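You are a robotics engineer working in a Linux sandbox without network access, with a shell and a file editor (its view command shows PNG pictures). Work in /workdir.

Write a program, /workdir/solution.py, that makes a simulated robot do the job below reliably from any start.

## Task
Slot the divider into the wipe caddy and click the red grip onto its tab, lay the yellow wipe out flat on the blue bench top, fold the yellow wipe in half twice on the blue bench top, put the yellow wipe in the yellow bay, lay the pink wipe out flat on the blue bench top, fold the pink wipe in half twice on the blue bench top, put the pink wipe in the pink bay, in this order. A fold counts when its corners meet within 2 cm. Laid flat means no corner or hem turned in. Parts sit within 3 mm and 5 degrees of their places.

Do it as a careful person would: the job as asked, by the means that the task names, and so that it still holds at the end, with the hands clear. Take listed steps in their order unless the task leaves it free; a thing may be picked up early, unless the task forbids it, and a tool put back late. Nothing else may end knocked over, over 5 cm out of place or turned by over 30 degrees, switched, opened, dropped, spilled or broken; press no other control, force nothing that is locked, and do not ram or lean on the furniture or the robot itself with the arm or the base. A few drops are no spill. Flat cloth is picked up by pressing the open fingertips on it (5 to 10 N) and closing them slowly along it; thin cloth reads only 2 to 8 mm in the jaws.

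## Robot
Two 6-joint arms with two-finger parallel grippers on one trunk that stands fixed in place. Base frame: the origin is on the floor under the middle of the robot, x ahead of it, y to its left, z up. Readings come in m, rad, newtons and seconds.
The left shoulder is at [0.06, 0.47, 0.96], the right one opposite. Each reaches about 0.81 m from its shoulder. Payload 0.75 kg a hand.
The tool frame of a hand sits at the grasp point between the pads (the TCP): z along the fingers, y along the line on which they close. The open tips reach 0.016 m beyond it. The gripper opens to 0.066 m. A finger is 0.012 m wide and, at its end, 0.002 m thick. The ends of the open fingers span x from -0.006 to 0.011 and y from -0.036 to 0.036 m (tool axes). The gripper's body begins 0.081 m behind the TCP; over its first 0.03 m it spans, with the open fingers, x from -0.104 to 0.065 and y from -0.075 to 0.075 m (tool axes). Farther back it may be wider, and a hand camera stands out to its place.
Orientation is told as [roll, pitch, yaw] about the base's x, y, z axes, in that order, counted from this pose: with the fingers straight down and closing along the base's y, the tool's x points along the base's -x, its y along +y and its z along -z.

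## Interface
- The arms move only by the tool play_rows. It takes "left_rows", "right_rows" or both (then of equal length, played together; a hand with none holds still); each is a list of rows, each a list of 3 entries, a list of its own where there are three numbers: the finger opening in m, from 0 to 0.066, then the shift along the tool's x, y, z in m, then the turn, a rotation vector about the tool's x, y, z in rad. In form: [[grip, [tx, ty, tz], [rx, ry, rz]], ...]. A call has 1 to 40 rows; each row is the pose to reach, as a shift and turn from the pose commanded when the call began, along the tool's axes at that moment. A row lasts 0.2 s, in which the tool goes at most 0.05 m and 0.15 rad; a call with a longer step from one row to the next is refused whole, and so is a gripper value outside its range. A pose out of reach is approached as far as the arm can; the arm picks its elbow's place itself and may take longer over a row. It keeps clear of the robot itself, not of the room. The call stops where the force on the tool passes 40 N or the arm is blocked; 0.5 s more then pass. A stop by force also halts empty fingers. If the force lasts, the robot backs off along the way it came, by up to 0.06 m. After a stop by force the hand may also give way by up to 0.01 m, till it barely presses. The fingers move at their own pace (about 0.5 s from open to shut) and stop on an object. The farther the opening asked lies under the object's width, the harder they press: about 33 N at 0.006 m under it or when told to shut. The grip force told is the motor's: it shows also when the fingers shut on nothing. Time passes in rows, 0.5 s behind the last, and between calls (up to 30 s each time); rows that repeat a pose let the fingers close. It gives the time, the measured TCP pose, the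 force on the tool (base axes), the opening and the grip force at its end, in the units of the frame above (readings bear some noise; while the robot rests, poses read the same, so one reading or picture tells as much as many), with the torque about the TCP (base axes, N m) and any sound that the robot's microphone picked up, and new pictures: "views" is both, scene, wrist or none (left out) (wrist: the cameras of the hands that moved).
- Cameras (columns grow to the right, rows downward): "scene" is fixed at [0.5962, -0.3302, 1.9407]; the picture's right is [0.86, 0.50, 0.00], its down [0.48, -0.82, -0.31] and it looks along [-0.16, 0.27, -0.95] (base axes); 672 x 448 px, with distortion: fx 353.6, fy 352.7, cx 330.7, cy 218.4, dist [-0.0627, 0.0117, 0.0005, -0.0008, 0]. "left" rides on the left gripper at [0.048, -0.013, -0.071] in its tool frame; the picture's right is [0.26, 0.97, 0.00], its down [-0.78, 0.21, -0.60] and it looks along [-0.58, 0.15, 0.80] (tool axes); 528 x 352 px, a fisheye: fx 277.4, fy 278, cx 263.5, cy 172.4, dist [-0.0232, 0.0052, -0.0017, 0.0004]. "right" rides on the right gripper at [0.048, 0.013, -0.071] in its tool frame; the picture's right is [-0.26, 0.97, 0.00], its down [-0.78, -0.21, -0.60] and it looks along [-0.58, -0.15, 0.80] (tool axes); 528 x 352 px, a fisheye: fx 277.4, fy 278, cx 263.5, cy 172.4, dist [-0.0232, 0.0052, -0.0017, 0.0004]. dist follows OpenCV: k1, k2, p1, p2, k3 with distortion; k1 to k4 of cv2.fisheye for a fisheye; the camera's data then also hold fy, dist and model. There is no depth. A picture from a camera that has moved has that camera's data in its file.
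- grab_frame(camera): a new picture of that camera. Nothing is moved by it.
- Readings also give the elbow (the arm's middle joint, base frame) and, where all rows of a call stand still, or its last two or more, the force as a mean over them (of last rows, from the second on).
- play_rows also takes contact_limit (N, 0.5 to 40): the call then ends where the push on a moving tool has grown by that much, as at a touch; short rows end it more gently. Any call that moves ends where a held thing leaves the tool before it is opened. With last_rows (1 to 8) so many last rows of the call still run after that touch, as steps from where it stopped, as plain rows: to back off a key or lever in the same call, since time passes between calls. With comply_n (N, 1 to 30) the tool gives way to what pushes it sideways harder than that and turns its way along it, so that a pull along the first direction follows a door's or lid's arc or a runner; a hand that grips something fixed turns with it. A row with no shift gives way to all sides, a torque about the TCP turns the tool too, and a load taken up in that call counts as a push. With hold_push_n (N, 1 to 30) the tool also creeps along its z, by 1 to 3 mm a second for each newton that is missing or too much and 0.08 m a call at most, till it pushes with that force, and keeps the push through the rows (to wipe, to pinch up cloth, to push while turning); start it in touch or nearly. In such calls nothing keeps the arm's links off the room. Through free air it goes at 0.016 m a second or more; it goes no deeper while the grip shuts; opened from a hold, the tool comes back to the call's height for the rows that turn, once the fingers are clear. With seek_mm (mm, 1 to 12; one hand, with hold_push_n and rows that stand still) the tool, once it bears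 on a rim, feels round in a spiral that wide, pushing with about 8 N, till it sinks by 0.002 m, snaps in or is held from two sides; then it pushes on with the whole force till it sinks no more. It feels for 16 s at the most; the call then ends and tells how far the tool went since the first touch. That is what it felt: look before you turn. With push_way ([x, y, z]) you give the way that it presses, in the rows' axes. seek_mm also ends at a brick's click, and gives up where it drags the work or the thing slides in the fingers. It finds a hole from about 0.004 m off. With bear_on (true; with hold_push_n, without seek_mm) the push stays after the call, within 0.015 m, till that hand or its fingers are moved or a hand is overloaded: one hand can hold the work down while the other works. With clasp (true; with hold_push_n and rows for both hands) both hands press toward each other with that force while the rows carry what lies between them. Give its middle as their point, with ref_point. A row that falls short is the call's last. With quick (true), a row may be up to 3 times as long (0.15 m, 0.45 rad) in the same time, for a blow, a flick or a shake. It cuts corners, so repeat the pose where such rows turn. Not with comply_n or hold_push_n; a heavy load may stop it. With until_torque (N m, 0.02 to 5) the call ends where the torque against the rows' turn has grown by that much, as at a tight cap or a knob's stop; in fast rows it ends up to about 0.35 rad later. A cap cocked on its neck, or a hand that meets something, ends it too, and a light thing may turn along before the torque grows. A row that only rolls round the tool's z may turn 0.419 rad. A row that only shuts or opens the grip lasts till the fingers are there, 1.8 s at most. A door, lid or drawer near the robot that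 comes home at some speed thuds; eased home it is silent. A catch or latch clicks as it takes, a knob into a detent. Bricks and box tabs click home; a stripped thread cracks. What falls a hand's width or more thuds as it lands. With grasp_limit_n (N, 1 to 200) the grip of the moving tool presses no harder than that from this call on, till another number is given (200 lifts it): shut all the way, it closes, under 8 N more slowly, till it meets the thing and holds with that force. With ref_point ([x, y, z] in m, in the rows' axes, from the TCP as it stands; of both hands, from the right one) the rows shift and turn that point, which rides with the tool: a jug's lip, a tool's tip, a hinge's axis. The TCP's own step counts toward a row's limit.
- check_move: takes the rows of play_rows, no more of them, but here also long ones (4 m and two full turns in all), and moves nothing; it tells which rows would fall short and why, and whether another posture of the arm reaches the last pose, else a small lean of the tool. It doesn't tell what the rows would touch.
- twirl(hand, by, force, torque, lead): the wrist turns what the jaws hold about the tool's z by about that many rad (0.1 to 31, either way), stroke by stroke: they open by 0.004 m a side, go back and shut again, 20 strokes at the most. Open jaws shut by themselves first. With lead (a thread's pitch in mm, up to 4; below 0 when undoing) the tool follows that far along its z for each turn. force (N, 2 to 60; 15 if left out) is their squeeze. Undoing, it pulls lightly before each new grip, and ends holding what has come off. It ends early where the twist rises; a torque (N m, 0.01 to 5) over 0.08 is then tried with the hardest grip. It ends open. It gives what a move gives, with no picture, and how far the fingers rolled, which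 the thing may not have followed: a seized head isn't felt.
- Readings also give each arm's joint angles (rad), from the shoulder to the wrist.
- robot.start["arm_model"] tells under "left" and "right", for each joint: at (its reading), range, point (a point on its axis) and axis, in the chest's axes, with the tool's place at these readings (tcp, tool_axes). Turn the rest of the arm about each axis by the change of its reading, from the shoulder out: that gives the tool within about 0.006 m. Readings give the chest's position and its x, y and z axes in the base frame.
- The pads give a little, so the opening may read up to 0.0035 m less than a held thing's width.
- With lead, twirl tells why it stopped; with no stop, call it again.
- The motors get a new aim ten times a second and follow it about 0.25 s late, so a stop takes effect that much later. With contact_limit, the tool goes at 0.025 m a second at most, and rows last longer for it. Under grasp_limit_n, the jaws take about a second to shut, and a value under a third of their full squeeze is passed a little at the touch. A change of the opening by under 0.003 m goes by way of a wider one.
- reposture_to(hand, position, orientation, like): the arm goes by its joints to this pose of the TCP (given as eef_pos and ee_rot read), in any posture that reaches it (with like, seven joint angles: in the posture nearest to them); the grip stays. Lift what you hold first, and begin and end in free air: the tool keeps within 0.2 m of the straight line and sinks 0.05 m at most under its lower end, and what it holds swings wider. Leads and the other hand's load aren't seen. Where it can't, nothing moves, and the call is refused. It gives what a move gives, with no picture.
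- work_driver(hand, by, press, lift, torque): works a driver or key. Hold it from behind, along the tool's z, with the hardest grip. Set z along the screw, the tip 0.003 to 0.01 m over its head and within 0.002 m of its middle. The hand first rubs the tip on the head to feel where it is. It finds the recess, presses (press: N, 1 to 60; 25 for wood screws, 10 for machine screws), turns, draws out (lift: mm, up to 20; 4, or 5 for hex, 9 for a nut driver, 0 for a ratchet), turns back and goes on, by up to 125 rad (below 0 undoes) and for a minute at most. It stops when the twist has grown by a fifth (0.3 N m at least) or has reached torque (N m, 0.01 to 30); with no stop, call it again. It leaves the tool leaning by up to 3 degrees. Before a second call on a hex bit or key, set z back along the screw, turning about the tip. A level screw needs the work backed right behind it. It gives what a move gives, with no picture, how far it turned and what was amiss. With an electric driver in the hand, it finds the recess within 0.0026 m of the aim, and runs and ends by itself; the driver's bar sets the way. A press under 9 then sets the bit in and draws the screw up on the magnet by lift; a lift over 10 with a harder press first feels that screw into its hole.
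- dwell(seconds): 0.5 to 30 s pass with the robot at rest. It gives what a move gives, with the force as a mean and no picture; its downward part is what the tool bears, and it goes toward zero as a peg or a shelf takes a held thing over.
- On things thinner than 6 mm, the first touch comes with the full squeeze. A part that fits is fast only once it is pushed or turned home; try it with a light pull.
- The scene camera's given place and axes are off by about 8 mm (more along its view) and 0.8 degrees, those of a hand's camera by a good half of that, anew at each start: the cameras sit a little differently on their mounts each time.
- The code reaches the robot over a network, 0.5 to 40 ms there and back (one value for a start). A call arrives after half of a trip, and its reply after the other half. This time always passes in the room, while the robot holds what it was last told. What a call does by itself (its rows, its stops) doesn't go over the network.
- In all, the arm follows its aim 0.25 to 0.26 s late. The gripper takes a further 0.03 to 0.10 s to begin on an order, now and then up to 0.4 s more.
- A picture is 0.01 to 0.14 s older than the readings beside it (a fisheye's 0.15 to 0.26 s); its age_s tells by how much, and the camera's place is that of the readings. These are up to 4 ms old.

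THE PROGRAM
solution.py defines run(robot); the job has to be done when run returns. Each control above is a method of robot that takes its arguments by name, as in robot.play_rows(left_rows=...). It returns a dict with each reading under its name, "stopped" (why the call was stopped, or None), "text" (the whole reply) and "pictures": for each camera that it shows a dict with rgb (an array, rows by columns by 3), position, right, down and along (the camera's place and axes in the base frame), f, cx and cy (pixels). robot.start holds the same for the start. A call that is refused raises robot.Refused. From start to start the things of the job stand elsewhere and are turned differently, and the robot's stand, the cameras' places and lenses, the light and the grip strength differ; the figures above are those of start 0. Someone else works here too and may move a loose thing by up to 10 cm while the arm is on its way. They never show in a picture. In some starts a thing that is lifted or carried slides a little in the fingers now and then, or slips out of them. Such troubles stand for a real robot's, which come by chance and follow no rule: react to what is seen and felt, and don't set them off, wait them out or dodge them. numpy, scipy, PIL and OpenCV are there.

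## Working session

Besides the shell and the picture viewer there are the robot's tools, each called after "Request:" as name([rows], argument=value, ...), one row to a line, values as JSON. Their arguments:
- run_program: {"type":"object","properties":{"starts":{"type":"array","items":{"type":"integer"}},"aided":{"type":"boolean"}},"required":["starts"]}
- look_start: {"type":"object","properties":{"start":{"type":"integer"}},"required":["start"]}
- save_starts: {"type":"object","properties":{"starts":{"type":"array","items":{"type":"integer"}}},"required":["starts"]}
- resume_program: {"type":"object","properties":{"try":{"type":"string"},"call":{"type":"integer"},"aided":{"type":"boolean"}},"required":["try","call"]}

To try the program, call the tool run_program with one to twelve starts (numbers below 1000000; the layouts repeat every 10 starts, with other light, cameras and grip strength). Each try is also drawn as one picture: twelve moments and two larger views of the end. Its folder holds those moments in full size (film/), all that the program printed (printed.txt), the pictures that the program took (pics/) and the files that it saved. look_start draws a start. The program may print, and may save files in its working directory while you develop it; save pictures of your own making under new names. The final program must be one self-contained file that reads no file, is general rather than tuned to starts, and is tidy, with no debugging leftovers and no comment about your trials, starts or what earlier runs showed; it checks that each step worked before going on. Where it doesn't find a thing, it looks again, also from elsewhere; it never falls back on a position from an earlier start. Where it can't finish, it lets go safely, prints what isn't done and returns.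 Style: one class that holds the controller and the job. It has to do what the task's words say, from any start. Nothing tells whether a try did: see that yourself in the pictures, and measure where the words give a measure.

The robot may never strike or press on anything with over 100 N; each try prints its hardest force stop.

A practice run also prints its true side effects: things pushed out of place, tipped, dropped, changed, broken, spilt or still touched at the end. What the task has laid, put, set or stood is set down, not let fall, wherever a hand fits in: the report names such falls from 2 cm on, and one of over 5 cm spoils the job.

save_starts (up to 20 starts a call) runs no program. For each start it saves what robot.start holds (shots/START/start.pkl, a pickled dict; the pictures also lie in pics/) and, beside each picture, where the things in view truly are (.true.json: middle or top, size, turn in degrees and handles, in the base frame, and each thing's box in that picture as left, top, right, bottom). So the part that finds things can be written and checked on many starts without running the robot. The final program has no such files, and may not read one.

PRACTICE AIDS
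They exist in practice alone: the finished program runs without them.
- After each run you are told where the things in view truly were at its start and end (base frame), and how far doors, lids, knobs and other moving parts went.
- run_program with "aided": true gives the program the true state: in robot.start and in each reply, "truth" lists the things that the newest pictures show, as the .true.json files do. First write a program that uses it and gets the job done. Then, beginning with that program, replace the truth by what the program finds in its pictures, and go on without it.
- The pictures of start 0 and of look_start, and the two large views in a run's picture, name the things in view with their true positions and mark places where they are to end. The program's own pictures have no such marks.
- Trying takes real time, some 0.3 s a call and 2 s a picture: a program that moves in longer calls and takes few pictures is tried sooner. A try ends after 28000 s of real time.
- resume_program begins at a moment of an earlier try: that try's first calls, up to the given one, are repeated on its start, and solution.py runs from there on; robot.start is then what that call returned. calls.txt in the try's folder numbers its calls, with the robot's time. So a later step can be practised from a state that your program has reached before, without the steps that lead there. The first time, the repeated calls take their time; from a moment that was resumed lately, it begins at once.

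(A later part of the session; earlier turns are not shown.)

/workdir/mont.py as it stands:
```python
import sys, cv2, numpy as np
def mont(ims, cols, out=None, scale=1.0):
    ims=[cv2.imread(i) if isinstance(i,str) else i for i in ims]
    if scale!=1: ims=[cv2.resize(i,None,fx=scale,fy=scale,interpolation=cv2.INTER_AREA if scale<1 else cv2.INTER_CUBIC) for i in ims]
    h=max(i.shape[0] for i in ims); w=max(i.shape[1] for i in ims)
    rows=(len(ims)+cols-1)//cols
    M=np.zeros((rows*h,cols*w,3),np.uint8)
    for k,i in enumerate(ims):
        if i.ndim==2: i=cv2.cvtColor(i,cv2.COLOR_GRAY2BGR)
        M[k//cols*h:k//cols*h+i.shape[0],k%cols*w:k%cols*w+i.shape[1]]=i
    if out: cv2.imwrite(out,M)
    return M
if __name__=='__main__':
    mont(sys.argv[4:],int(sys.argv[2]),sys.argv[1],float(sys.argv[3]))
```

View /workdir/v/a.png

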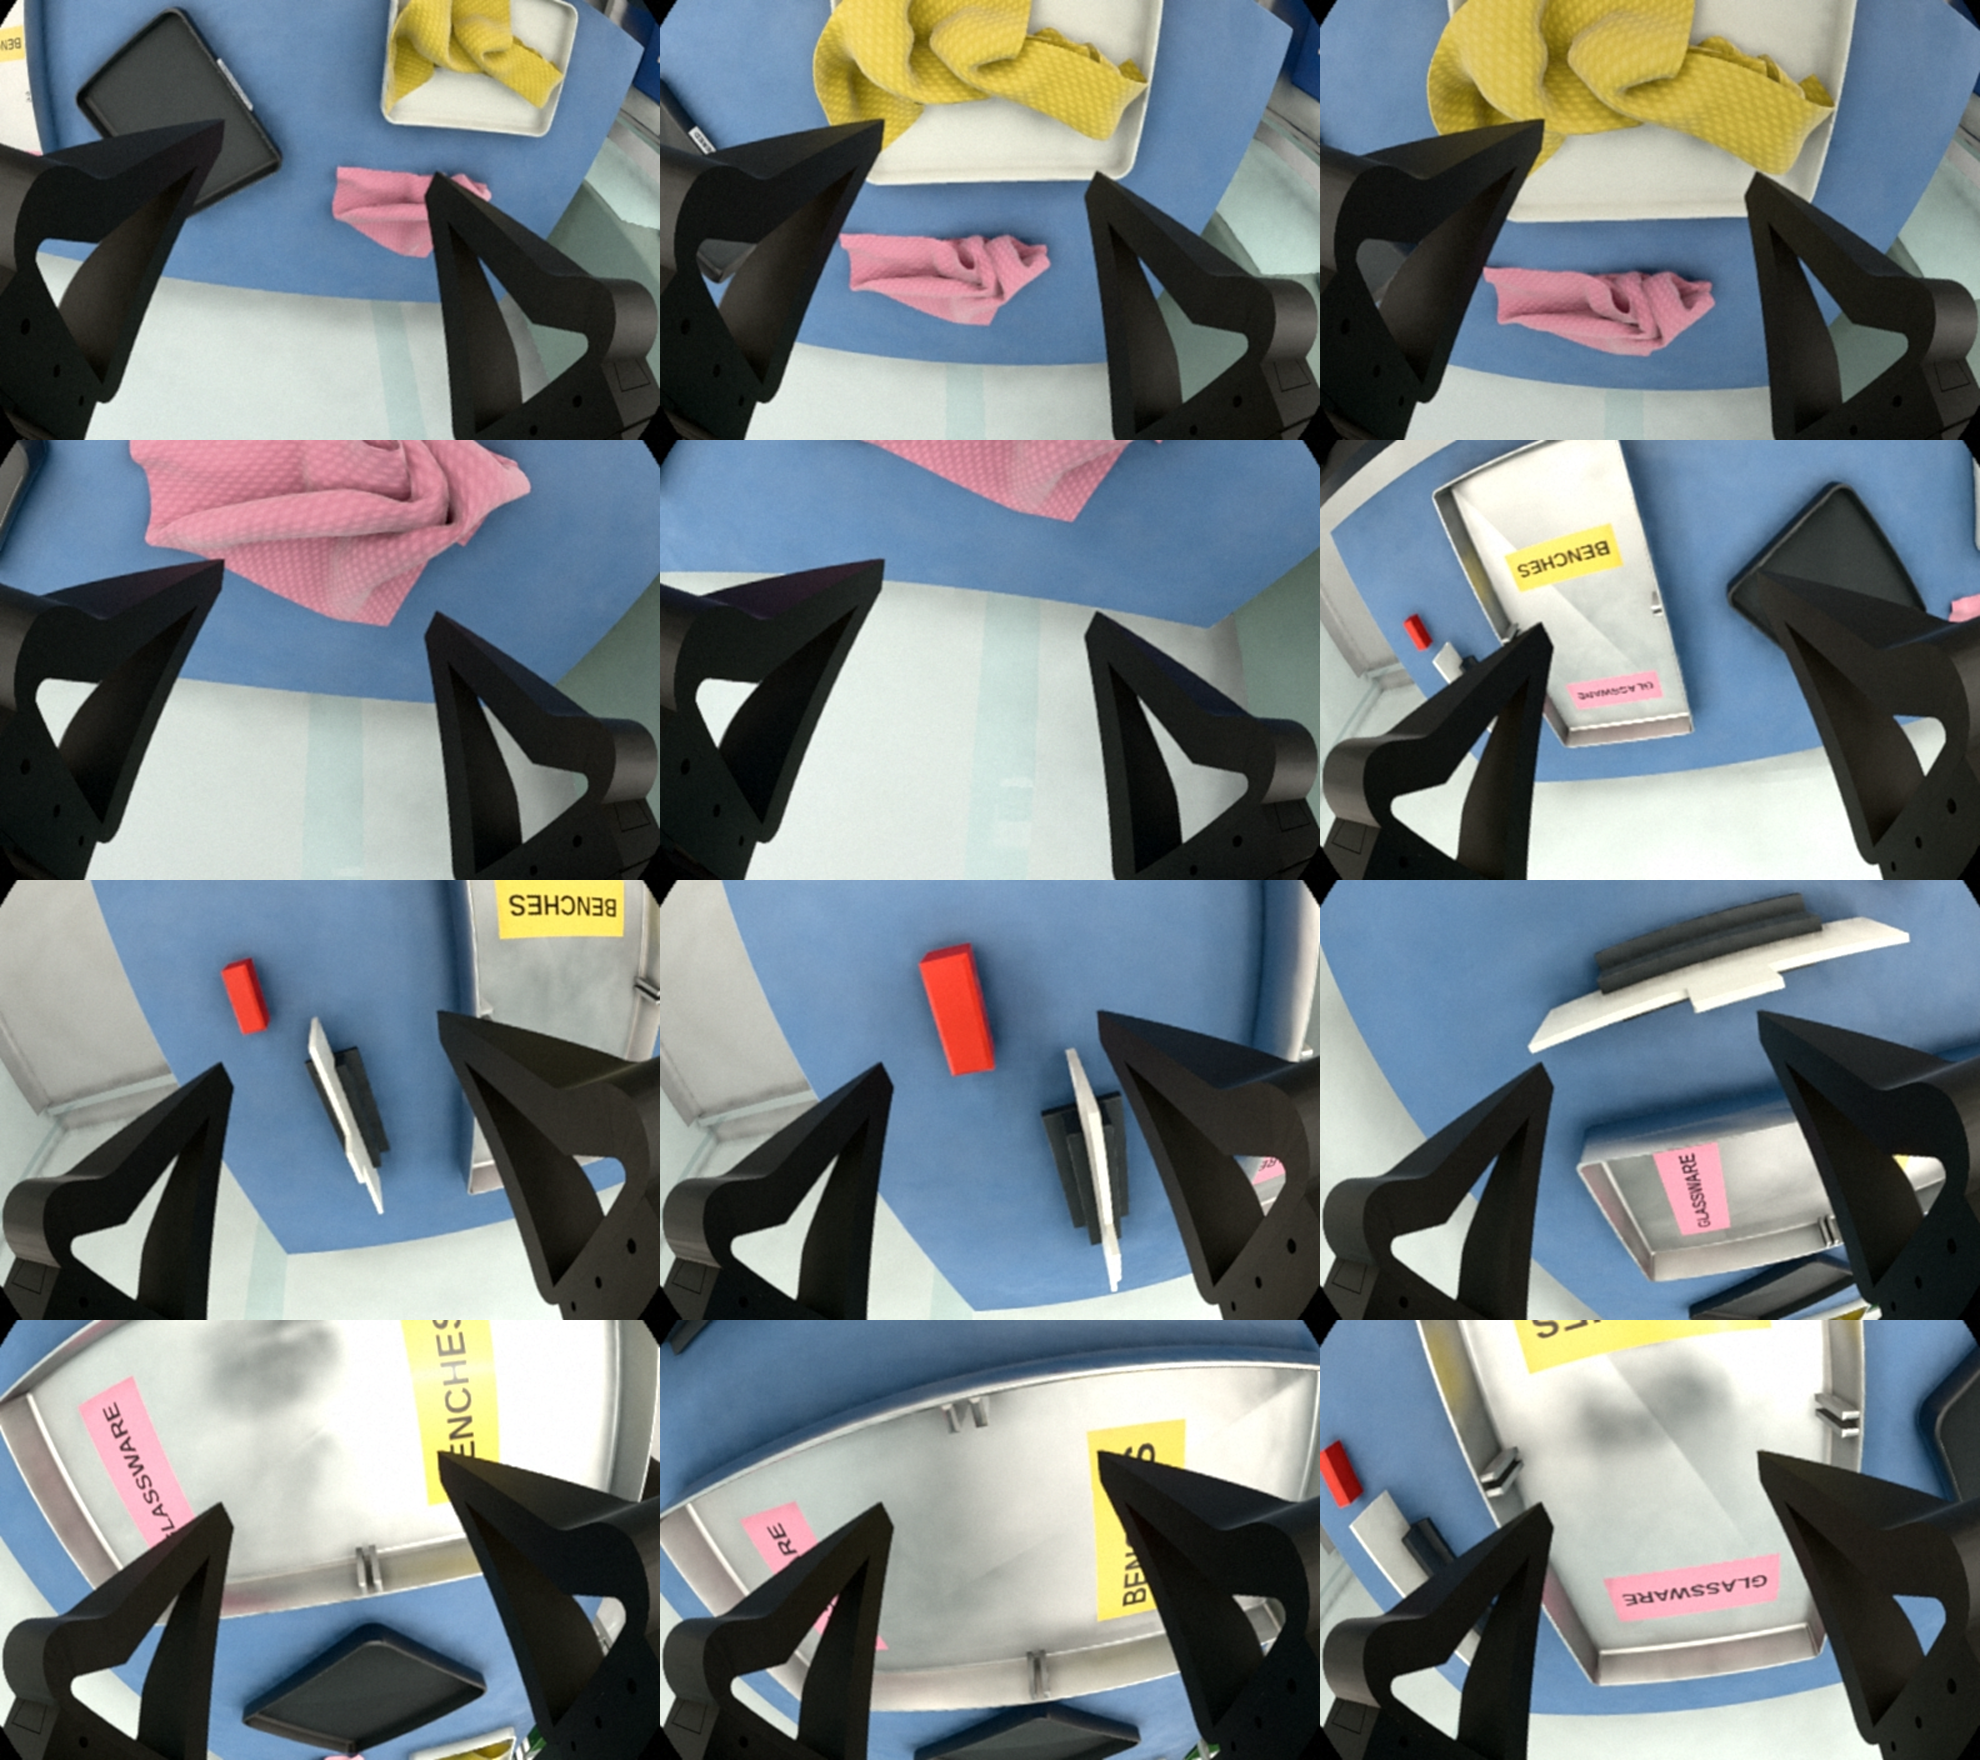

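```bash
cd /workdir; P=runs/004_start13/pics; python3 mont.py v/a.png 3 0.9 $P/00{2,3,4}_left.png $P/005_{scene,left}.png $P/008_right.png $P/010_scene.png $P/012_{scene,left}.png
```

```text
(no output)
```

View /workdir/v/a.png

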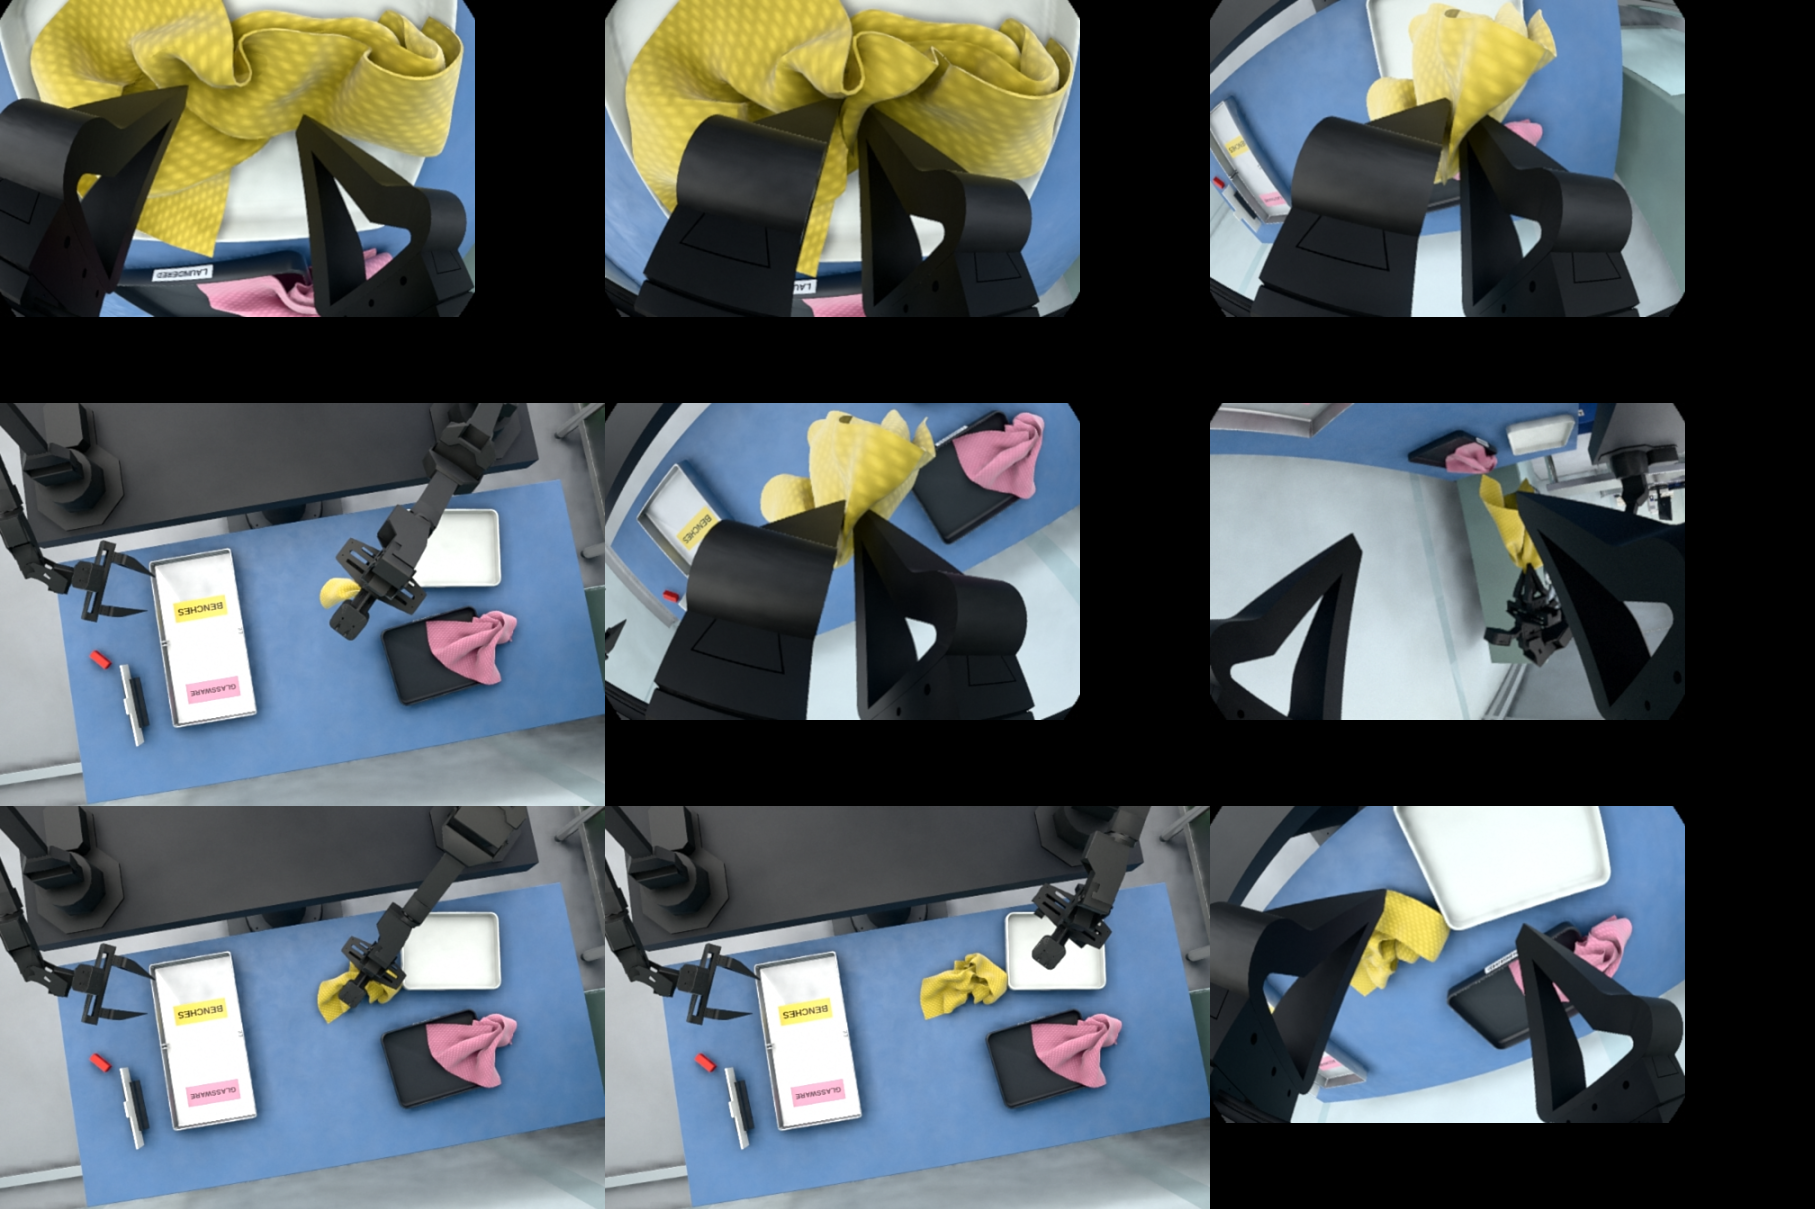

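```bash
cd /workdir; cat > dev/geo.py <<'E'
import cv2
import numpy as np
from scipy import ndimage
from scipy.optimize import least_squares
from scipy.spatial.transform import Rotation

HANDS = ("left", "right")
UP = np.array([0.0, 0.0, 1.0])
DOWN = np.diag([-1.0, 1.0, -1.0])


def unit(v):
    v = np.asarray(v, float)
    return v / max(np.linalg.norm(v), 1e-12)


def wrap(angle, period=2 * np.pi):
    return (angle + period / 2) % period - period / 2


def heading(v):
    return float(np.arctan2(v[1], v[0]))


def way(angle):
    return np.array([np.cos(angle), np.sin(angle), 0.0])


def at(xy, z):
    return np.array([xy[0], xy[1], z], float)


def turn(vector):
    return cv2.Rodrigues(np.asarray(vector, float))[0]


def turn_of(matrix):
    return Rotation.from_matrix(matrix).as_rotvec()


def rot_z(a):
    c, s = np.cos(a), np.sin(a)
    return np.array([[c, -s, 0], [s, c, 0], [0, 0, 1.0]])


def rot_y(a):
    c, s = np.cos(a), np.sin(a)
    return np.array([[c, 0, s], [0, 1.0, 0], [-s, 0, c]])


def attitude(yaw, lean=0.0, toward=None):
    """Tool axes: turned by yaw, the fingertips leaning from straight down toward a heading."""
    toward = yaw if toward is None else toward
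    return turn(lean * way(toward - np.pi / 2)) @ rot_z(yaw) @ DOWN


def from_rpy(angles):
    return Rotation.from_euler("xyz", angles).as_matrix() @ DOWN


def to_rpy(axes):
    return Rotation.from_matrix(axes @ DOWN).as_euler("xyz")


def camera_of(picture):
    """A picture's place and axes (columns: right, down, along)."""
    axes = np.column_stack([picture["right"], picture["down"], picture["along"]])
    u, _, vt = np.linalg.svd(axes)
    return np.array(picture["position"], float), u @ vt


def to_pixels(lens, local):
    """Pixels of points that are given in the camera's own axes."""
    local = np.asarray(local, float)
    x, y, z = local[..., 0], local[..., 1], local[..., 2]
    k = lens["dist"]
    if lens["model"] == "fisheye":
        r = np.hypot(x, y) + 1e-12
        t = np.arctan2(r, z)
        t2 = np.minimum(t * t, 2.5)
        scale = t * (1 + t2 * (k[0] + t2 * (k[1] + t2 * (k[2] + t2 * k[3])))) / r
        u, v = x * scale, y * scale
    else:
        z = np.maximum(z, 1e-6)
        x, y = x / z, y / z
        r2 = np.minimum(x * x + y * y, 2.5)
        scale = 1 + r2 * (k[0] + r2 * (k[1] + r2 * k[4]))
        u = x * scale + 2 * k[2] * x * y + k[3] * (r2 + 2 * x * x)
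        v = y * scale + k[2] * (r2 + 2 * y * y) + 2 * k[3] * x * y
    return np.stack([lens["f"] * u + lens["cx"], lens["fy"] * v + lens["cy"]], -1)


def to_rays(lens, pixels):
    """Unit rays of pixels, in the camera's own axes."""
    pixels = np.asarray(pixels, float)
    flat = pixels.reshape(-1, 2)
    k = np.asarray(lens["dist"], float)
    if lens["model"] == "fisheye":
        xy = (flat - [lens["cx"], lens["cy"]]) / [lens["f"], lens["fy"]]
        r = np.linalg.norm(xy, axis=1) + 1e-12
        t = r.copy()
        for _ in range(6):
            t2 = t * t
            t = r / (1 + t2 * (k[0] + t2 * (k[1] + t2 * (k[2] + t2 * k[3]))))
        rays = np.column_stack([xy * (np.sin(t) / r)[:, None], np.cos(t)])
    else:
        matrix = np.array([[lens["f"], 0, lens["cx"]], [0, lens["fy"], lens["cy"]], [0, 0, 1.0]])
        xy = cv2.undistortPoints(flat[:, None], matrix, k)[:, 0]
        rays = np.column_stack([xy, np.ones(len(xy))])
        rays /= np.linalg.norm(rays, axis=1, keepdims=True)
    return rays.reshape(pixels.shape[:-1] + (3,))
E
cat > dev/exp1.py <<'E'
import pickle, time
class J:
    def __init__(s, robot):
        s.r=robot; s.last=robot.start
        m=robot.start['arm_model']; c=np.array(robot.start['chest position'])
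        s.S={h:c+m[h]['point'][1] for h in HANDS}
        P=np.array(m['left']['point']); s.L1=np.linalg.norm(P[3]-P[1]); s.L2=np.linalg.norm(P[5]-P[3]); s.L3=np.linalg.norm(m['left']['tcp']-P[5])
        print(s.L1,s.L2,s.L3)
        s.cmd={}; s.grip={h:0.066 for h in HANDS}; s.log=[]
    def ik(s,h,p,R):
        w=p-s.L3*R[:,2]-s.S[h]; d=np.linalg.norm(w)
        if d>s.L1+s.L2-0.004: return None
        a1=heading(w); b=np.arctan2(np.hypot(w[0],w[1]),w[2])
        a2=b-np.arccos((s.L1**2+d*d-s.L2**2)/(2*s.L1*d)); a3=b+np.arccos((s.L2**2+d*d-s.L1**2)/(2*s.L2*d))
        M=(rot_z(a1)@rot_y(a3)).T@R
        return np.array([a1,a2,a3-a2,np.arctan2(M[1,2],M[0,2]),np.arccos(M[2,2]),np.arctan2(M[2,1],-M[2,0])])
    def meas(s,h): return np.array(s.last[h+'_eef_pos']),from_rpy(s.last[h+'_ee_rot'])
    def rec(s,h,tag):
        s.log.append(dict(h=h,tag=tag,cmd=s.cmd[h],meas=s.meas(h),qc=s.ik(h,*s.cmd[h]),qm=s.ik(h,*s.meas(h)),last={k:v for k,v in s.last.items()}))
    def rep(s,h,p,R):
        t0=s.last['time']
        s.last=s.r.reposture_to(hand=h,position=list(p),orientation=list(to_rpy(R))); s.cmd[h]=(np.array(p),R); s.rec(h,'rep')
        print('rep',s.last['time']-t0,np.round(1000*(s.meas(h)[0]-p),1))
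    def move(s,h,p,R,g=None,step=0.04,hold=0,**kw):
        p=np.array(p,float); p0,R0=s.cmd[h]; d=R0.T@(p-p0); w=turn_of(R0.T@R)
        assert s.ik(h,p,R) is not None,(p,)
        N=int(max(1,np.ceil(np.linalg.norm(d)/step),np.ceil(np.linalg.norm(w)/0.14)))
        if g is not None: s.grip[h]=g
        kw[h+'_rows']=[[s.grip[h],list(d*min(1,(i+1)/N)),list(w*min(1,(i+1)/N))] for i in range(N+hold)]
        s.last=s.r.play_rows(**kw); s.cmd[h]=(p,R); s.rec(h,'move')
        return s.last
def run(robot):
    t0=time.time(); print('wall',t0)
    j=J(robot); rng=np.random.default_rng(0)
    j.rep('left',np.array([0.3,0.55,1.0]),attitude(0))
    j.rep('right',np.array([0.4,-0.3,0.95]),attitude(0))
    h='right'
    for p,R in [([0.45,-0.25,0.95],attitude(0)),([0.45,-0.25,0.88],attitude(0)),([0.40,-0.25,0.86],attitude(0,-0.3)),([0.45,-0.25,0.9],attitude(1.57)),([0.45,-0.25,0.84],attitude(1.57)),([0.45,-0.25,0.9],attitude(-1.57)),([0.45,-0.25,0.84],attitude(-1.57)),([0.45,-0.25,0.95],attitude(0.6,0.3)),([0.4,-0.1,0.95],attitude(0.8)),([0.45,-0.05,0.9],attitude(0.8,0.4)),([0.35,-0.45,0.95],attitude(0.5)),([0.55,-0.45,0.9],attitude(1.0)),([0.45,-0.25,0.9],attitude(0))]:
        j.move(h,p,R,views='wrist')
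    for g in (0.05,0.03,0.015,0.0,0.066): j.move(h,*j.cmd[h],g=g,views='wrist')
    for k in range(40):
        j.move(h,j.cmd[h][0]+rng.normal(size=3)*[0.002,0.004,0.008][k%3],j.cmd[h][1])
    j.move(h,[0.3,-0.05,0.9],attitude(0.8),g=0.03)
    j.move(h,[0.3,-0.05,0.79],attitude(0.8))
    j.move(h,[0.3,-0.05,0.73],attitude(0.8),step=0.005,contact_limit=4,views='wrist'); print(j.last['text'])
    j.cmd[h]=j.meas(h); p=j.cmd[h][0]
    j.move(h,p,j.cmd[h][1],hold=2); print(j.meas(h)[0],j.last['right_wrist_force'])
    j.move(h,p,j.cmd[h][1],hold=8,hold_push_n=7); print(j.last['text'])
    j.move(h,p,j.cmd[h][1],hold=2); print(j.meas(h)[0],j.last['right_wrist_force'])
    j.move(h,p+[0,0,0.05],j.cmd[h][1]); print(j.meas(h)[0],j.last['right_wrist_force'])
    j.rep('right',np.array([0.35,-0.45,0.95]),attitude(0))
    h='left'
    for p,R in [([0.35,0.3,0.95],attitude(-0.5)),([0.35,0.1,0.95],attitude(-0.9)),([0.4,0.0,0.92],attitude(-0.9,0.4)),([0.35,-0.05,0.92],attitude(-1.3,0.6))]:
        j.move(h,p,R,views='wrist')
    pickle.dump(j.log,open('log.pkl','wb'))
    print('wall',time.time(),time.time()-t0)
E
cat dev/geo.py dev/exp1.py > solution.py
```

```text
(no output)
```

Request:
run_program(starts=[13,5,0,6], aided=true)

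```text
start 13: the program ran to its end; ended at 81 s after 72 calls; force stops 0; side effects: none; picture: runs/005_start13/film.png
truly, at the start (base frame, m): divider middle [0.585, -0.442, 0.779], turned 3.0 degrees; red grip middle [0.467, -0.509, 0.751], turned -137.0 degrees; yellow wipe middle [0.337, 0.394, 0.761], its own corners [[0.308, 0.498, 0.745], [0.342, 0.421, 0.745], [0.436, 0.345, 0.774], [0.25, 0.382, 0.745]], 28% lying open; blue bench top top [0.51, 0.05, 0.74], turned -90.0 degrees; yellow bay top [0.355, -0.25, 0.744], turned -90.0 degrees; pink wipe middle [0.569, 0.414, 0.765], its own corners [[0.592, 0.491, 0.742], [0.534, 0.413, 0.741], [0.508, 0.288, 0.745], [0.679, 0.44, 0.755]], 29% lying open; pink bay top [0.555, -0.25, 0.744], turned -90.0 degrees; white wash tray middle [0.34, 0.378, 0.752], turned -99.0 degrees; black wash tray middle [0.593, 0.298, 0.752], turned -84.0 degrees; divider rest middle [0.585, -0.442, 0.752], turned 3.0 degrees
truly, at the end (base frame, m): divider middle [0.585, -0.442, 0.779], turned 3.0 degrees; red grip middle [0.467, -0.509, 0.751], turned -137.0 degrees; yellow wipe middle [0.337, 0.394, 0.761], its own corners [[0.308, 0.498, 0.745], [0.342, 0.421, 0.745], [0.436, 0.345, 0.774], [0.25, 0.382, 0.745]], 28% lying open; blue bench top top [0.51, 0.05, 0.74], turned -90.0 degrees; yellow bay top [0.355, -0.25, 0.744], turned -90.0 degrees; pink wipe middle [0.569, 0.414, 0.765], its own corners [[0.592, 0.491, 0.742], [0.534, 0.413, 0.741], [0.508, 0.288, 0.745], [0.679, 0.44, 0.755]], 29% lying open; pink bay top [0.555, -0.25, 0.744], turned -90.0 degrees; wipe caddy middle [0.455, -0.25, 0.76], turned -90.0 degrees; divider rest middle [0.585, -0.442, 0.752], turned 3.0 degrees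; black wash tray middle [0.593, 0.298, 0.752], turned -84.0 degrees; white wash tray middle [0.34, 0.378, 0.752], turned -99.0 degrees
wall 1798056223.8848765
0.30581052957672994 0.2999921832314969 0.19974418639850322
rep 1.9 [ 0.4 -1.1 -4.3]
rep 1.9 [-0.6 -1.5 -2.1]
time: 67.8
left_eef_pos: [0.2983, 0.5496, 0.9955]
left_ee_rot: [-0.003, 0.016, -0.002]
left_wrist_force: [1.0, 0.0, 1.3]
left_moment: [-0.05, 0.12, 0.06]
left_opening: 0.066
left_grip_force: 0.1
left_joint angles: [-0.319, -0.319, 0.0, 2.121, -0.002, 1.358, -0.321]
left_elbow: [0.0239, 0.458, 1.2639]
right_eef_pos: [0.2999, -0.0533, 0.7559]
right_ee_rot: [-0.004, 0.014, 0.796]
right_wrist_force: [1.5, 3.7, 1.1]
right_moment: [-0.06, -0.14, 0.02]
right_opening: 0.0301
right_grip_force: 0.0
right_joint angles: [1.049, 0.745, 0.0, 1.489, 0.0, 0.923, 0.253]
right_elbow: [0.183, -0.256, 1.1399]
right joints allow a turn about the tool's z of: [2.793, -3.316]
chest position: [0.0, 0.0, 0.9601]
chest axes: [[1.0, 0.0, 0.0001], [0.0, 1.0, 0.0], [-0.0001, 0.0, 1.0]]
stopped in row 9 (right hand): the force on the tool changed by as much as was asked; the commanded pose now lies on the row's line, as far along as the tool got
[ 0.2999 -0.0534  0.7559] [2.3, 3.4, 0.1]
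time: 71.3
left_eef_pos: [0.2983, 0.5496, 0.9954]
left_ee_rot: [-0.003, 0.016, -0.002]
left_wrist_force: [0.8, -0.8, 0.5]
left_mean force: [0.83, 0.14, 0.63]
left_moment: [-0.04, 0.12, 0.05]
left_opening: 0.066
left_grip_force: 0.0
left_joint angles: [-0.319, -0.319, 0.0, 2.121, -0.002, 1.358, -0.321]
left_elbow: [0.0239, 0.458, 1.2639]
right_eef_pos: [0.2999, -0.0533, 0.7558]
right_ee_rot: [-0.003, 0.012, 0.794]
right_wrist_force: [-0.7, -0.5, 9.9]
right_mean force: [-0.69, -0.77, 10.38]
right_moment: [-0.31, -0.08, -0.01]
right_opening: 0.0301
right_grip_force: 0.2
right_joint angles: [1.049, 0.744, 0.0, 1.491, 0.0, 0.92, 0.253]
right_elbow: [0.183, -0.256, 1.1399]
right joints allow a turn about the tool's z of: [2.793, -3.316]
chest position: [-0.0001, -0.0001, 0.9601]
chest axes: [[1.0, 0.0, 0.0002], [0.0, 1.0, 0.0001], [-0.0002, -0.0001, 1.0]]
[ 0.2999 -0.0533  0.7559] [-0.7, -1.5, 9.5]
[ 0.298  -0.0567  0.7898] [2.0, 3.4, -5.1]
rep 1.7999999999999972 [ 0.1  1.2 -5.5]
wall 1798056293.7966015 69.91172552108765

start 5: the program ran to its end; ended at 83 s after 72 calls; force stops 0; side effects: none; picture: runs/005_start5/film.png
truly, at the start (base frame, m): divider middle [0.63, -0.44, 0.779], turned 34.0 degrees; red grip middle [0.361, -0.435, 0.751], turned 133.0 degrees; yellow wipe middle [0.391, 0.406, 0.762], its own corners [[0.371, 0.518, 0.746], [0.389, 0.42, 0.745], [0.492, 0.326, 0.758], [0.316, 0.428, 0.752]], 20% lying open; blue bench top top [0.56, 0.05, 0.74], turned -90.0 degrees; yellow bay top [0.405, -0.25, 0.744], turned -90.0 degrees; pink wipe middle [0.609, 0.416, 0.765], its own corners [[0.639, 0.484, 0.742], [0.581, 0.417, 0.741], [0.596, 0.285, 0.742], [0.723, 0.435, 0.743]], 25% lying open; pink bay top [0.605, -0.25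, 0.744], turned -90.0 degrees; white wash tray middle [0.404, 0.373, 0.752], turned -93.0 degrees; black wash tray middle [0.715, 0.304, 0.752], turned -81.0 degrees
truly, at the end (base frame, m): divider middle [0.63, -0.44, 0.779], turned 34.0 degrees; red grip middle [0.361, -0.435, 0.751], turned 133.0 degrees; yellow wipe middle [0.391, 0.406, 0.762], its own corners [[0.371, 0.518, 0.746], [0.389, 0.42, 0.745], [0.492, 0.326, 0.758], [0.316, 0.428, 0.752]], 20% lying open; blue bench top top [0.56, 0.05, 0.74], turned -90.0 degrees; yellow bay top [0.405, -0.25, 0.744], turned -90.0 degrees; pink wipe middle [0.609, 0.416, 0.765], its own corners [[0.639, 0.484, 0.742], [0.581, 0.417, 0.741], [0.596, 0.285, 0.742], [0.723, 0.435, 0.743]], 25% lying open; pink bay top [0.605, -0.25, 0.744], turned -90.0 degrees; wipe caddy middle [0.505, -0.25, 0.76], turned -90.0 degrees; divider rest middle [0.63, -0.44, 0.752], turned 34.0 degrees; white wash tray middle [0.404, 0.373, 0.752], turned -93.0 degrees
wall 1798056223.5479472
0.3058388628019663 0.2999522962072469 0.19973695201439315
rep 1.8 [ 0.5 -1.6 -4.6]
rep 1.9000000000000001 [ 0.5 -1.1 -1.8]
time: 69.4
left_eef_pos: [0.2983, 0.5496, 0.9955]
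left_ee_rot: [-0.001, 0.014, -0.002]
left_wrist_force: [0.7, 0.0, -0.5]
left_moment: [-0.03, -0.01, 0.04]
left_opening: 0.066
left_grip_force: 0.1
left_joint angles: [-0.319, -0.321, 0.0, 2.121, -0.003, 1.356, -0.321]
left_elbow: [0.024, 0.4579, 1.263]
right_eef_pos: [0.299, -0.0518, 0.7558]
right_ee_rot: [-0.002, 0.008, 0.799]
right_wrist_force: [1.3, 1.5, 2.0]
right_moment: [0.06, -0.09, 0.0]
right_opening: 0.0295
right_grip_force: 0.0
right_joint angles: [1.052, 0.745, 0.0, 1.487, 0.0, 0.918, 0.251]
right_elbow: [0.1829, -0.255, 1.14]
right joints allow a turn about the tool's z of: [2.793, -3.316]
chest position: [-0.0002, -0.0, 0.9598]
chest axes: [[1.0, 0.0, 0.0001], [0.0, 1.0, 0.0001], [-0.0001, -0.0001, 1.0]]
stopped in row 9 (right hand): the force on the tool changed by as much as was asked; the commanded pose now lies on the row's line, as far along as the tool got
[ 0.299  -0.0518  0.7558] [0.9, 1.5, 1.4]
time: 72.9
left_eef_pos: [0.2983, 0.5496, 0.9955]
left_ee_rot: [-0.001, 0.014, -0.002]
left_wrist_force: [0.8, -0.1, -0.9]
left_mean force: [0.81, 0.09, -0.32]
left_moment: [0.03, -0.01, 0.03]
left_opening: 0.066
left_grip_force: 0.0
left_joint angles: [-0.319, -0.321, 0.0, 2.121, -0.003, 1.356, -0.321]
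left_elbow: [0.024, 0.4579, 1.263]
right_eef_pos: [0.2999, -0.0499, 0.7558]
right_ee_rot: [0.001, 0.0, 0.798]
right_wrist_force: [-3.8, -6.2, 10.2]
right_mean force: [-2.77, -4.75, 9.22]
right_moment: [0.08, -0.06, -0.02]
right_opening: 0.0297
right_grip_force: 0.0
right_joint angles: [1.051, 0.745, 0.0, 1.489, 0.002, 0.909, 0.251]
right_elbow: [0.1829, -0.255, 1.14]
right joints allow a turn about the tool's z of: [2.793, -3.316]
chest position: [-0.0002, -0.0001, 0.9598]
chest axes: [[1.0, 0.0, 0.0002], [0.0, 1.0, 0.0001], [-0.0002, -0.0001, 1.0]]
[ 0.2999 -0.0499  0.7558] [-3.7, -4.7, 9.3]
[ 0.2967 -0.0551  0.7888] [1.5, 2.8, -6.2]
rep 1.7999999999999972 [ 0.2  1.7 -5.6]
wall 1798056295.1071339 71.55918765068054

start 0: the program ran to its end; ended at 82 s after 72 calls; force stops 0; side effects: none; picture: runs/005_start0/film.png
truly, at the start (base frame, m): divider middle [0.617, -0.428, 0.779], turned -16.0 degrees; red grip middle [0.433, -0.501, 0.751], turned -13.0 degrees; yellow wipe middle [0.337, 0.4, 0.765], its own corners [[0.321, 0.513, 0.741], [0.325, 0.408, 0.745], [0.435, 0.328, 0.754], [0.25, 0.416, 0.775]], 28% lying open; blue bench top top [0.51, 0.05, 0.74], turned -90.0 degrees; yellow bay top [0.355, -0.25, 0.744], turned -90.0 degrees; pink wipe middle [0.569, 0.405, 0.762], its own corners [[0.605, 0.476, 0.745], [0.536, 0.43, 0.745], [0.515, 0.291, 0.777], [0.682, 0.417, 0.745]], 27% lying open; pink bay top [0.555, -0.25, 0.744], turned -90.0 degrees; white wash tray middle [0.346, 0.354, 0.752], turned -92.0 degrees; divider rest middle [0.617, -0.428, 0.752], turned -16.0 degrees
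truly, at the end (base frame, m): divider middle [0.617, -0.428, 0.779], turned -16.0 degrees; red grip middle [0.433, -0.501, 0.751], turned -13.0 degrees; yellow wipe middle [0.337, 0.4, 0.765], its own corners [[0.321, 0.513, 0.741], [0.325, 0.408, 0.745], [0.435, 0.328, 0.754], [0.25, 0.416, 0.775]], 28% lying open; blue bench top top [0.51, 0.05, 0.74], turned -90.0 degrees; yellow bay top [0.355, -0.25, 0.744], turned -90.0 degrees; pink wipe middle [0.569, 0.405, 0.762], its own corners [[0.605, 0.476, 0.745], [0.536, 0.43, 0.745], [0.515, 0.291, 0.777], [0.682, 0.417, 0.745]], 27% lying open; pink bay top [0.555, -0.25, 0.744], turned -90.0 degrees; wipe caddy middle [0.455, -0.25, 0.76], turned -90.0 degrees; divider rest middle [0.617, -0.428, 0.752], turned -16.0 degrees; white wash tray middle [0.346, 0.354, 0.752], turned -92.0 degrees
wall 1798056222.7756782
0.30583807807400304 0.30004882935948946 0.19974856695355792
rep 2.1 [ 0.8 -0.8 -3.9]
rep 1.9 [-0.9 -1.3 -2.3]
time: 68.9
left_eef_pos: [0.298, 0.549, 0.9954]
left_ee_rot: [-0.005, 0.012, -0.002]
left_wrist_force: [1.4, -0.3, 0.4]
left_moment: [0.0, 0.05, 0.06]
left_opening: 0.066
left_grip_force: 0.0
left_joint angles: [-0.321, -0.321, 0.0, 2.122, 0.0, 1.356, -0.325]
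left_elbow: [0.0242, 0.4578, 1.263]
right_eef_pos: [0.2984, -0.0533, 0.7587]
right_ee_rot: [-0.003, 0.016, 0.799]
right_wrist_force: [-3.3, -5.3, 0.8]
right_moment: [0.08, -0.03, -0.04]
right_opening: 0.0299
right_grip_force: 0.1
right_joint angles: [1.051, 0.738, 0.0, 1.491, 0.002, 0.929, 0.25]
right_elbow: [0.1818, -0.2571, 1.1419]
right joints allow a turn about the tool's z of: [2.793, -3.316]
chest position: [-0.0, 0.0001, 0.96]
chest axes: [[1.0, 0.0, 0.0], [0.0, 1.0, 0.0], [0.0, 0.0, 1.0]]
stopped in row 9 (right hand): the force on the tool changed by as much as was asked; the commanded pose now lies on the row's line, as far along as the tool got
[ 0.2988 -0.0522  0.7587] [0.0, 0.6, 0.1]
time: 72.3
left_eef_pos: [0.298, 0.549, 0.9954]
left_ee_rot: [-0.005, 0.012, -0.002]
left_wrist_force: [1.0, 0.3, -1.0]
left_mean force: [0.89, 0.01, -0.17]
left_moment: [0.0, -0.02, 0.03]
left_opening: 0.066
left_grip_force: 0.0
left_joint angles: [-0.321, -0.321, 0.0, 2.122, 0.0, 1.356, -0.325]
left_elbow: [0.0242, 0.4578, 1.263]
right_eef_pos: [0.2996, -0.0508, 0.7585]
right_ee_rot: [0.002, 0.004, 0.799]
right_wrist_force: [-0.5, 0.2, 9.5]
right_mean force: [-2.0, -3.35, 9.48]
right_moment: [-0.09, 0.17, 0.06]
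right_opening: 0.0297
right_grip_force: 0.0
right_joint angles: [1.051, 0.738, 0.0, 1.491, 0.003, 0.916, 0.248]
right_elbow: [0.1818, -0.2571, 1.1419]
right joints allow a turn about the tool's z of: [2.793, -3.316]
chest position: [-0.0001, 0.0, 0.96]
chest axes: [[1.0, 0.0, 0.0002], [0.0, 1.0, 0.0001], [-0.0002, -0.0001, 1.0]]
[ 0.2996 -0.0509  0.7585] [0.3, -0.5, 9.1]
[ 0.2974 -0.0551  0.7931] [3.7, 7.3, -5.6]
rep 1.7999999999999972 [-0.2  1.2 -6.1]
wall 1798056292.0238025 69.2481255531311

start 6: the program ran to its end; ended at 81 s after 72 calls; force stops 0; side effects: none; picture: runs/005_start6/film.png
truly, at the start (base frame, m): divider middle [0.428, -0.441, 0.779], turned -30.0 degrees; red grip middle [0.26, -0.413, 0.751], turned -92.0 degrees; yellow wipe middle [0.336, 0.403, 0.764], its own corners [[0.323, 0.524, 0.745], [0.344, 0.419, 0.745], [0.432, 0.318, 0.746], [0.263, 0.423, 0.755]], 25% lying open; blue bench top top [0.51, 0.05, 0.74], turned -90.0 degrees; yellow bay top [0.355, -0.25, 0.744], turned -90.0 degrees; pink wipe middle [0.574, 0.422, 0.766], its own corners [[0.593, 0.491, 0.741], [0.552, 0.42, 0.745], [0.512, 0.312, 0.745], [0.688, 0.445, 0.741]], 27% lying open; pink bay top [0.555, -0.25, 0.744], turned -90.0 degrees; wipe caddy middle [0.455, -0.25, 0.76], turned -90.0 degrees; black wash tray middle [0.58, 0.304, 0.752], turned -91.0 degrees; white wash tray middle [0.351, 0.427, 0.752], turned -88.0 degrees
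truly, at the end (base frame, m): divider middle [0.428, -0.441, 0.779], turned -30.0 degrees; red grip middle [0.26, -0.413, 0.751], turned -92.0 degrees; yellow wipe middle [0.336, 0.403, 0.764], its own corners [[0.323, 0.524, 0.745], [0.344, 0.419, 0.745], [0.432, 0.318, 0.746], [0.263, 0.423, 0.755]], 25% lying open; blue bench top top [0.51, 0.05, 0.74], turned -90.0 degrees; yellow bay top [0.355, -0.25, 0.744], turned -90.0 degrees; pink wipe middle [0.574, 0.422, 0.766], its own corners [[0.593, 0.491, 0.741], [0.552, 0.42, 0.745], [0.512, 0.312, 0.745], [0.688, 0.445, 0.741]], 27% lying open; pink bay top [0.555, -0.25, 0.744], turned -90.0 degrees; divider rest middle [0.428, -0.441, 0.752], turned -30.0 degrees; wipe caddy middle [0.455, -0.25, 0.76], turned -90.0 degrees; black wash tray middle [0.58, 0.304, 0.752], turned -91.0 degrees
wall 1798056219.0650802
0.30586810883124116 0.29997356550202886 0.19974831663871415
rep 1.9 [ 0.5 -1.6 -4.6]
rep 1.7000000000000002 [ -1.2   0.3 -10.7]
time: 68.2
left_eef_pos: [0.2983, 0.5495, 0.9954]
left_ee_rot: [-0.005, 0.014, -0.002]
left_wrist_force: [1.4, 0.2, 0.7]
left_moment: [-0.02, 0.11, 0.06]
left_opening: 0.066
left_grip_force: 0.1
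left_joint angles: [-0.323, -0.319, 0.0, 2.121, 0.0, 1.358, -0.326]
left_elbow: [0.024, 0.458, 1.2639]
right_eef_pos: [0.2989, -0.0522, 0.7579]
right_ee_rot: [0.002, 0.009, 0.794]
right_wrist_force: [0.6, 2.9, 1.6]
right_moment: [0.05, -0.09, -0.05]
right_opening: 0.0299
right_grip_force: 0.1
right_joint angles: [1.049, 0.74, 0.0, 1.492, 0.005, 0.92, 0.251]
right_elbow: [0.1831, -0.257, 1.1422]
right joints allow a turn about the tool's z of: [2.793, -3.316]
chest position: [-0.0001, -0.0001, 0.9602]
chest axes: [[1.0, 0.0, 0.0001], [0.0, 1.0, 0.0], [-0.0001, 0.0, 1.0]]
stopped in row 8 (right hand): the force on the tool changed by as much as was asked; the commanded pose now lies on the row's line, as far along as the tool got
[ 0.2989 -0.0522  0.7579] [0.3, 2.2, 0.9]
time: 71.7
left_eef_pos: [0.2982, 0.5495, 0.9953]
left_ee_rot: [-0.005, 0.014, -0.002]
left_wrist_force: [0.9, 0.3, 1.2]
left_mean force: [1.26, 0.24, 0.91]
left_moment: [-0.05, 0.07, 0.01]
left_opening: 0.066
left_grip_force: 0.1
left_joint angles: [-0.323, -0.319, 0.0, 2.121, 0.0, 1.356, -0.326]
left_elbow: [0.024, 0.458, 1.2639]
right_eef_pos: [0.2991, -0.0517, 0.7578]
right_ee_rot: [0.004, 0.007, 0.798]
right_wrist_force: [-0.6, -0.2, 10.6]
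right_mean force: [-1.37, -2.31, 10.32]
right_moment: [-0.18, 0.23, 0.02]
right_opening: 0.0297
right_grip_force: 0.1
right_joint angles: [1.049, 0.738, 0.0, 1.492, 0.007, 0.916, 0.248]
right_elbow: [0.1831, -0.257, 1.1422]
right joints allow a turn about the tool's z of: [2.793, -3.316]
chest position: [-0.0003, -0.0002, 0.9602]
chest axes: [[1.0, 0.0, 0.0002], [0.0, 1.0, 0.0001], [-0.0002, -0.0001, 1.0]]
[ 0.2991 -0.0517  0.7578] [-0.8, -0.4, 10.9]
[ 0.2968 -0.0559  0.7914] [1.5, 3.0, -5.1]
rep 1.7999999999999972 [-0.5  1.7 -6.2]
wall 1798056290.2901387 71.22505927085876
```

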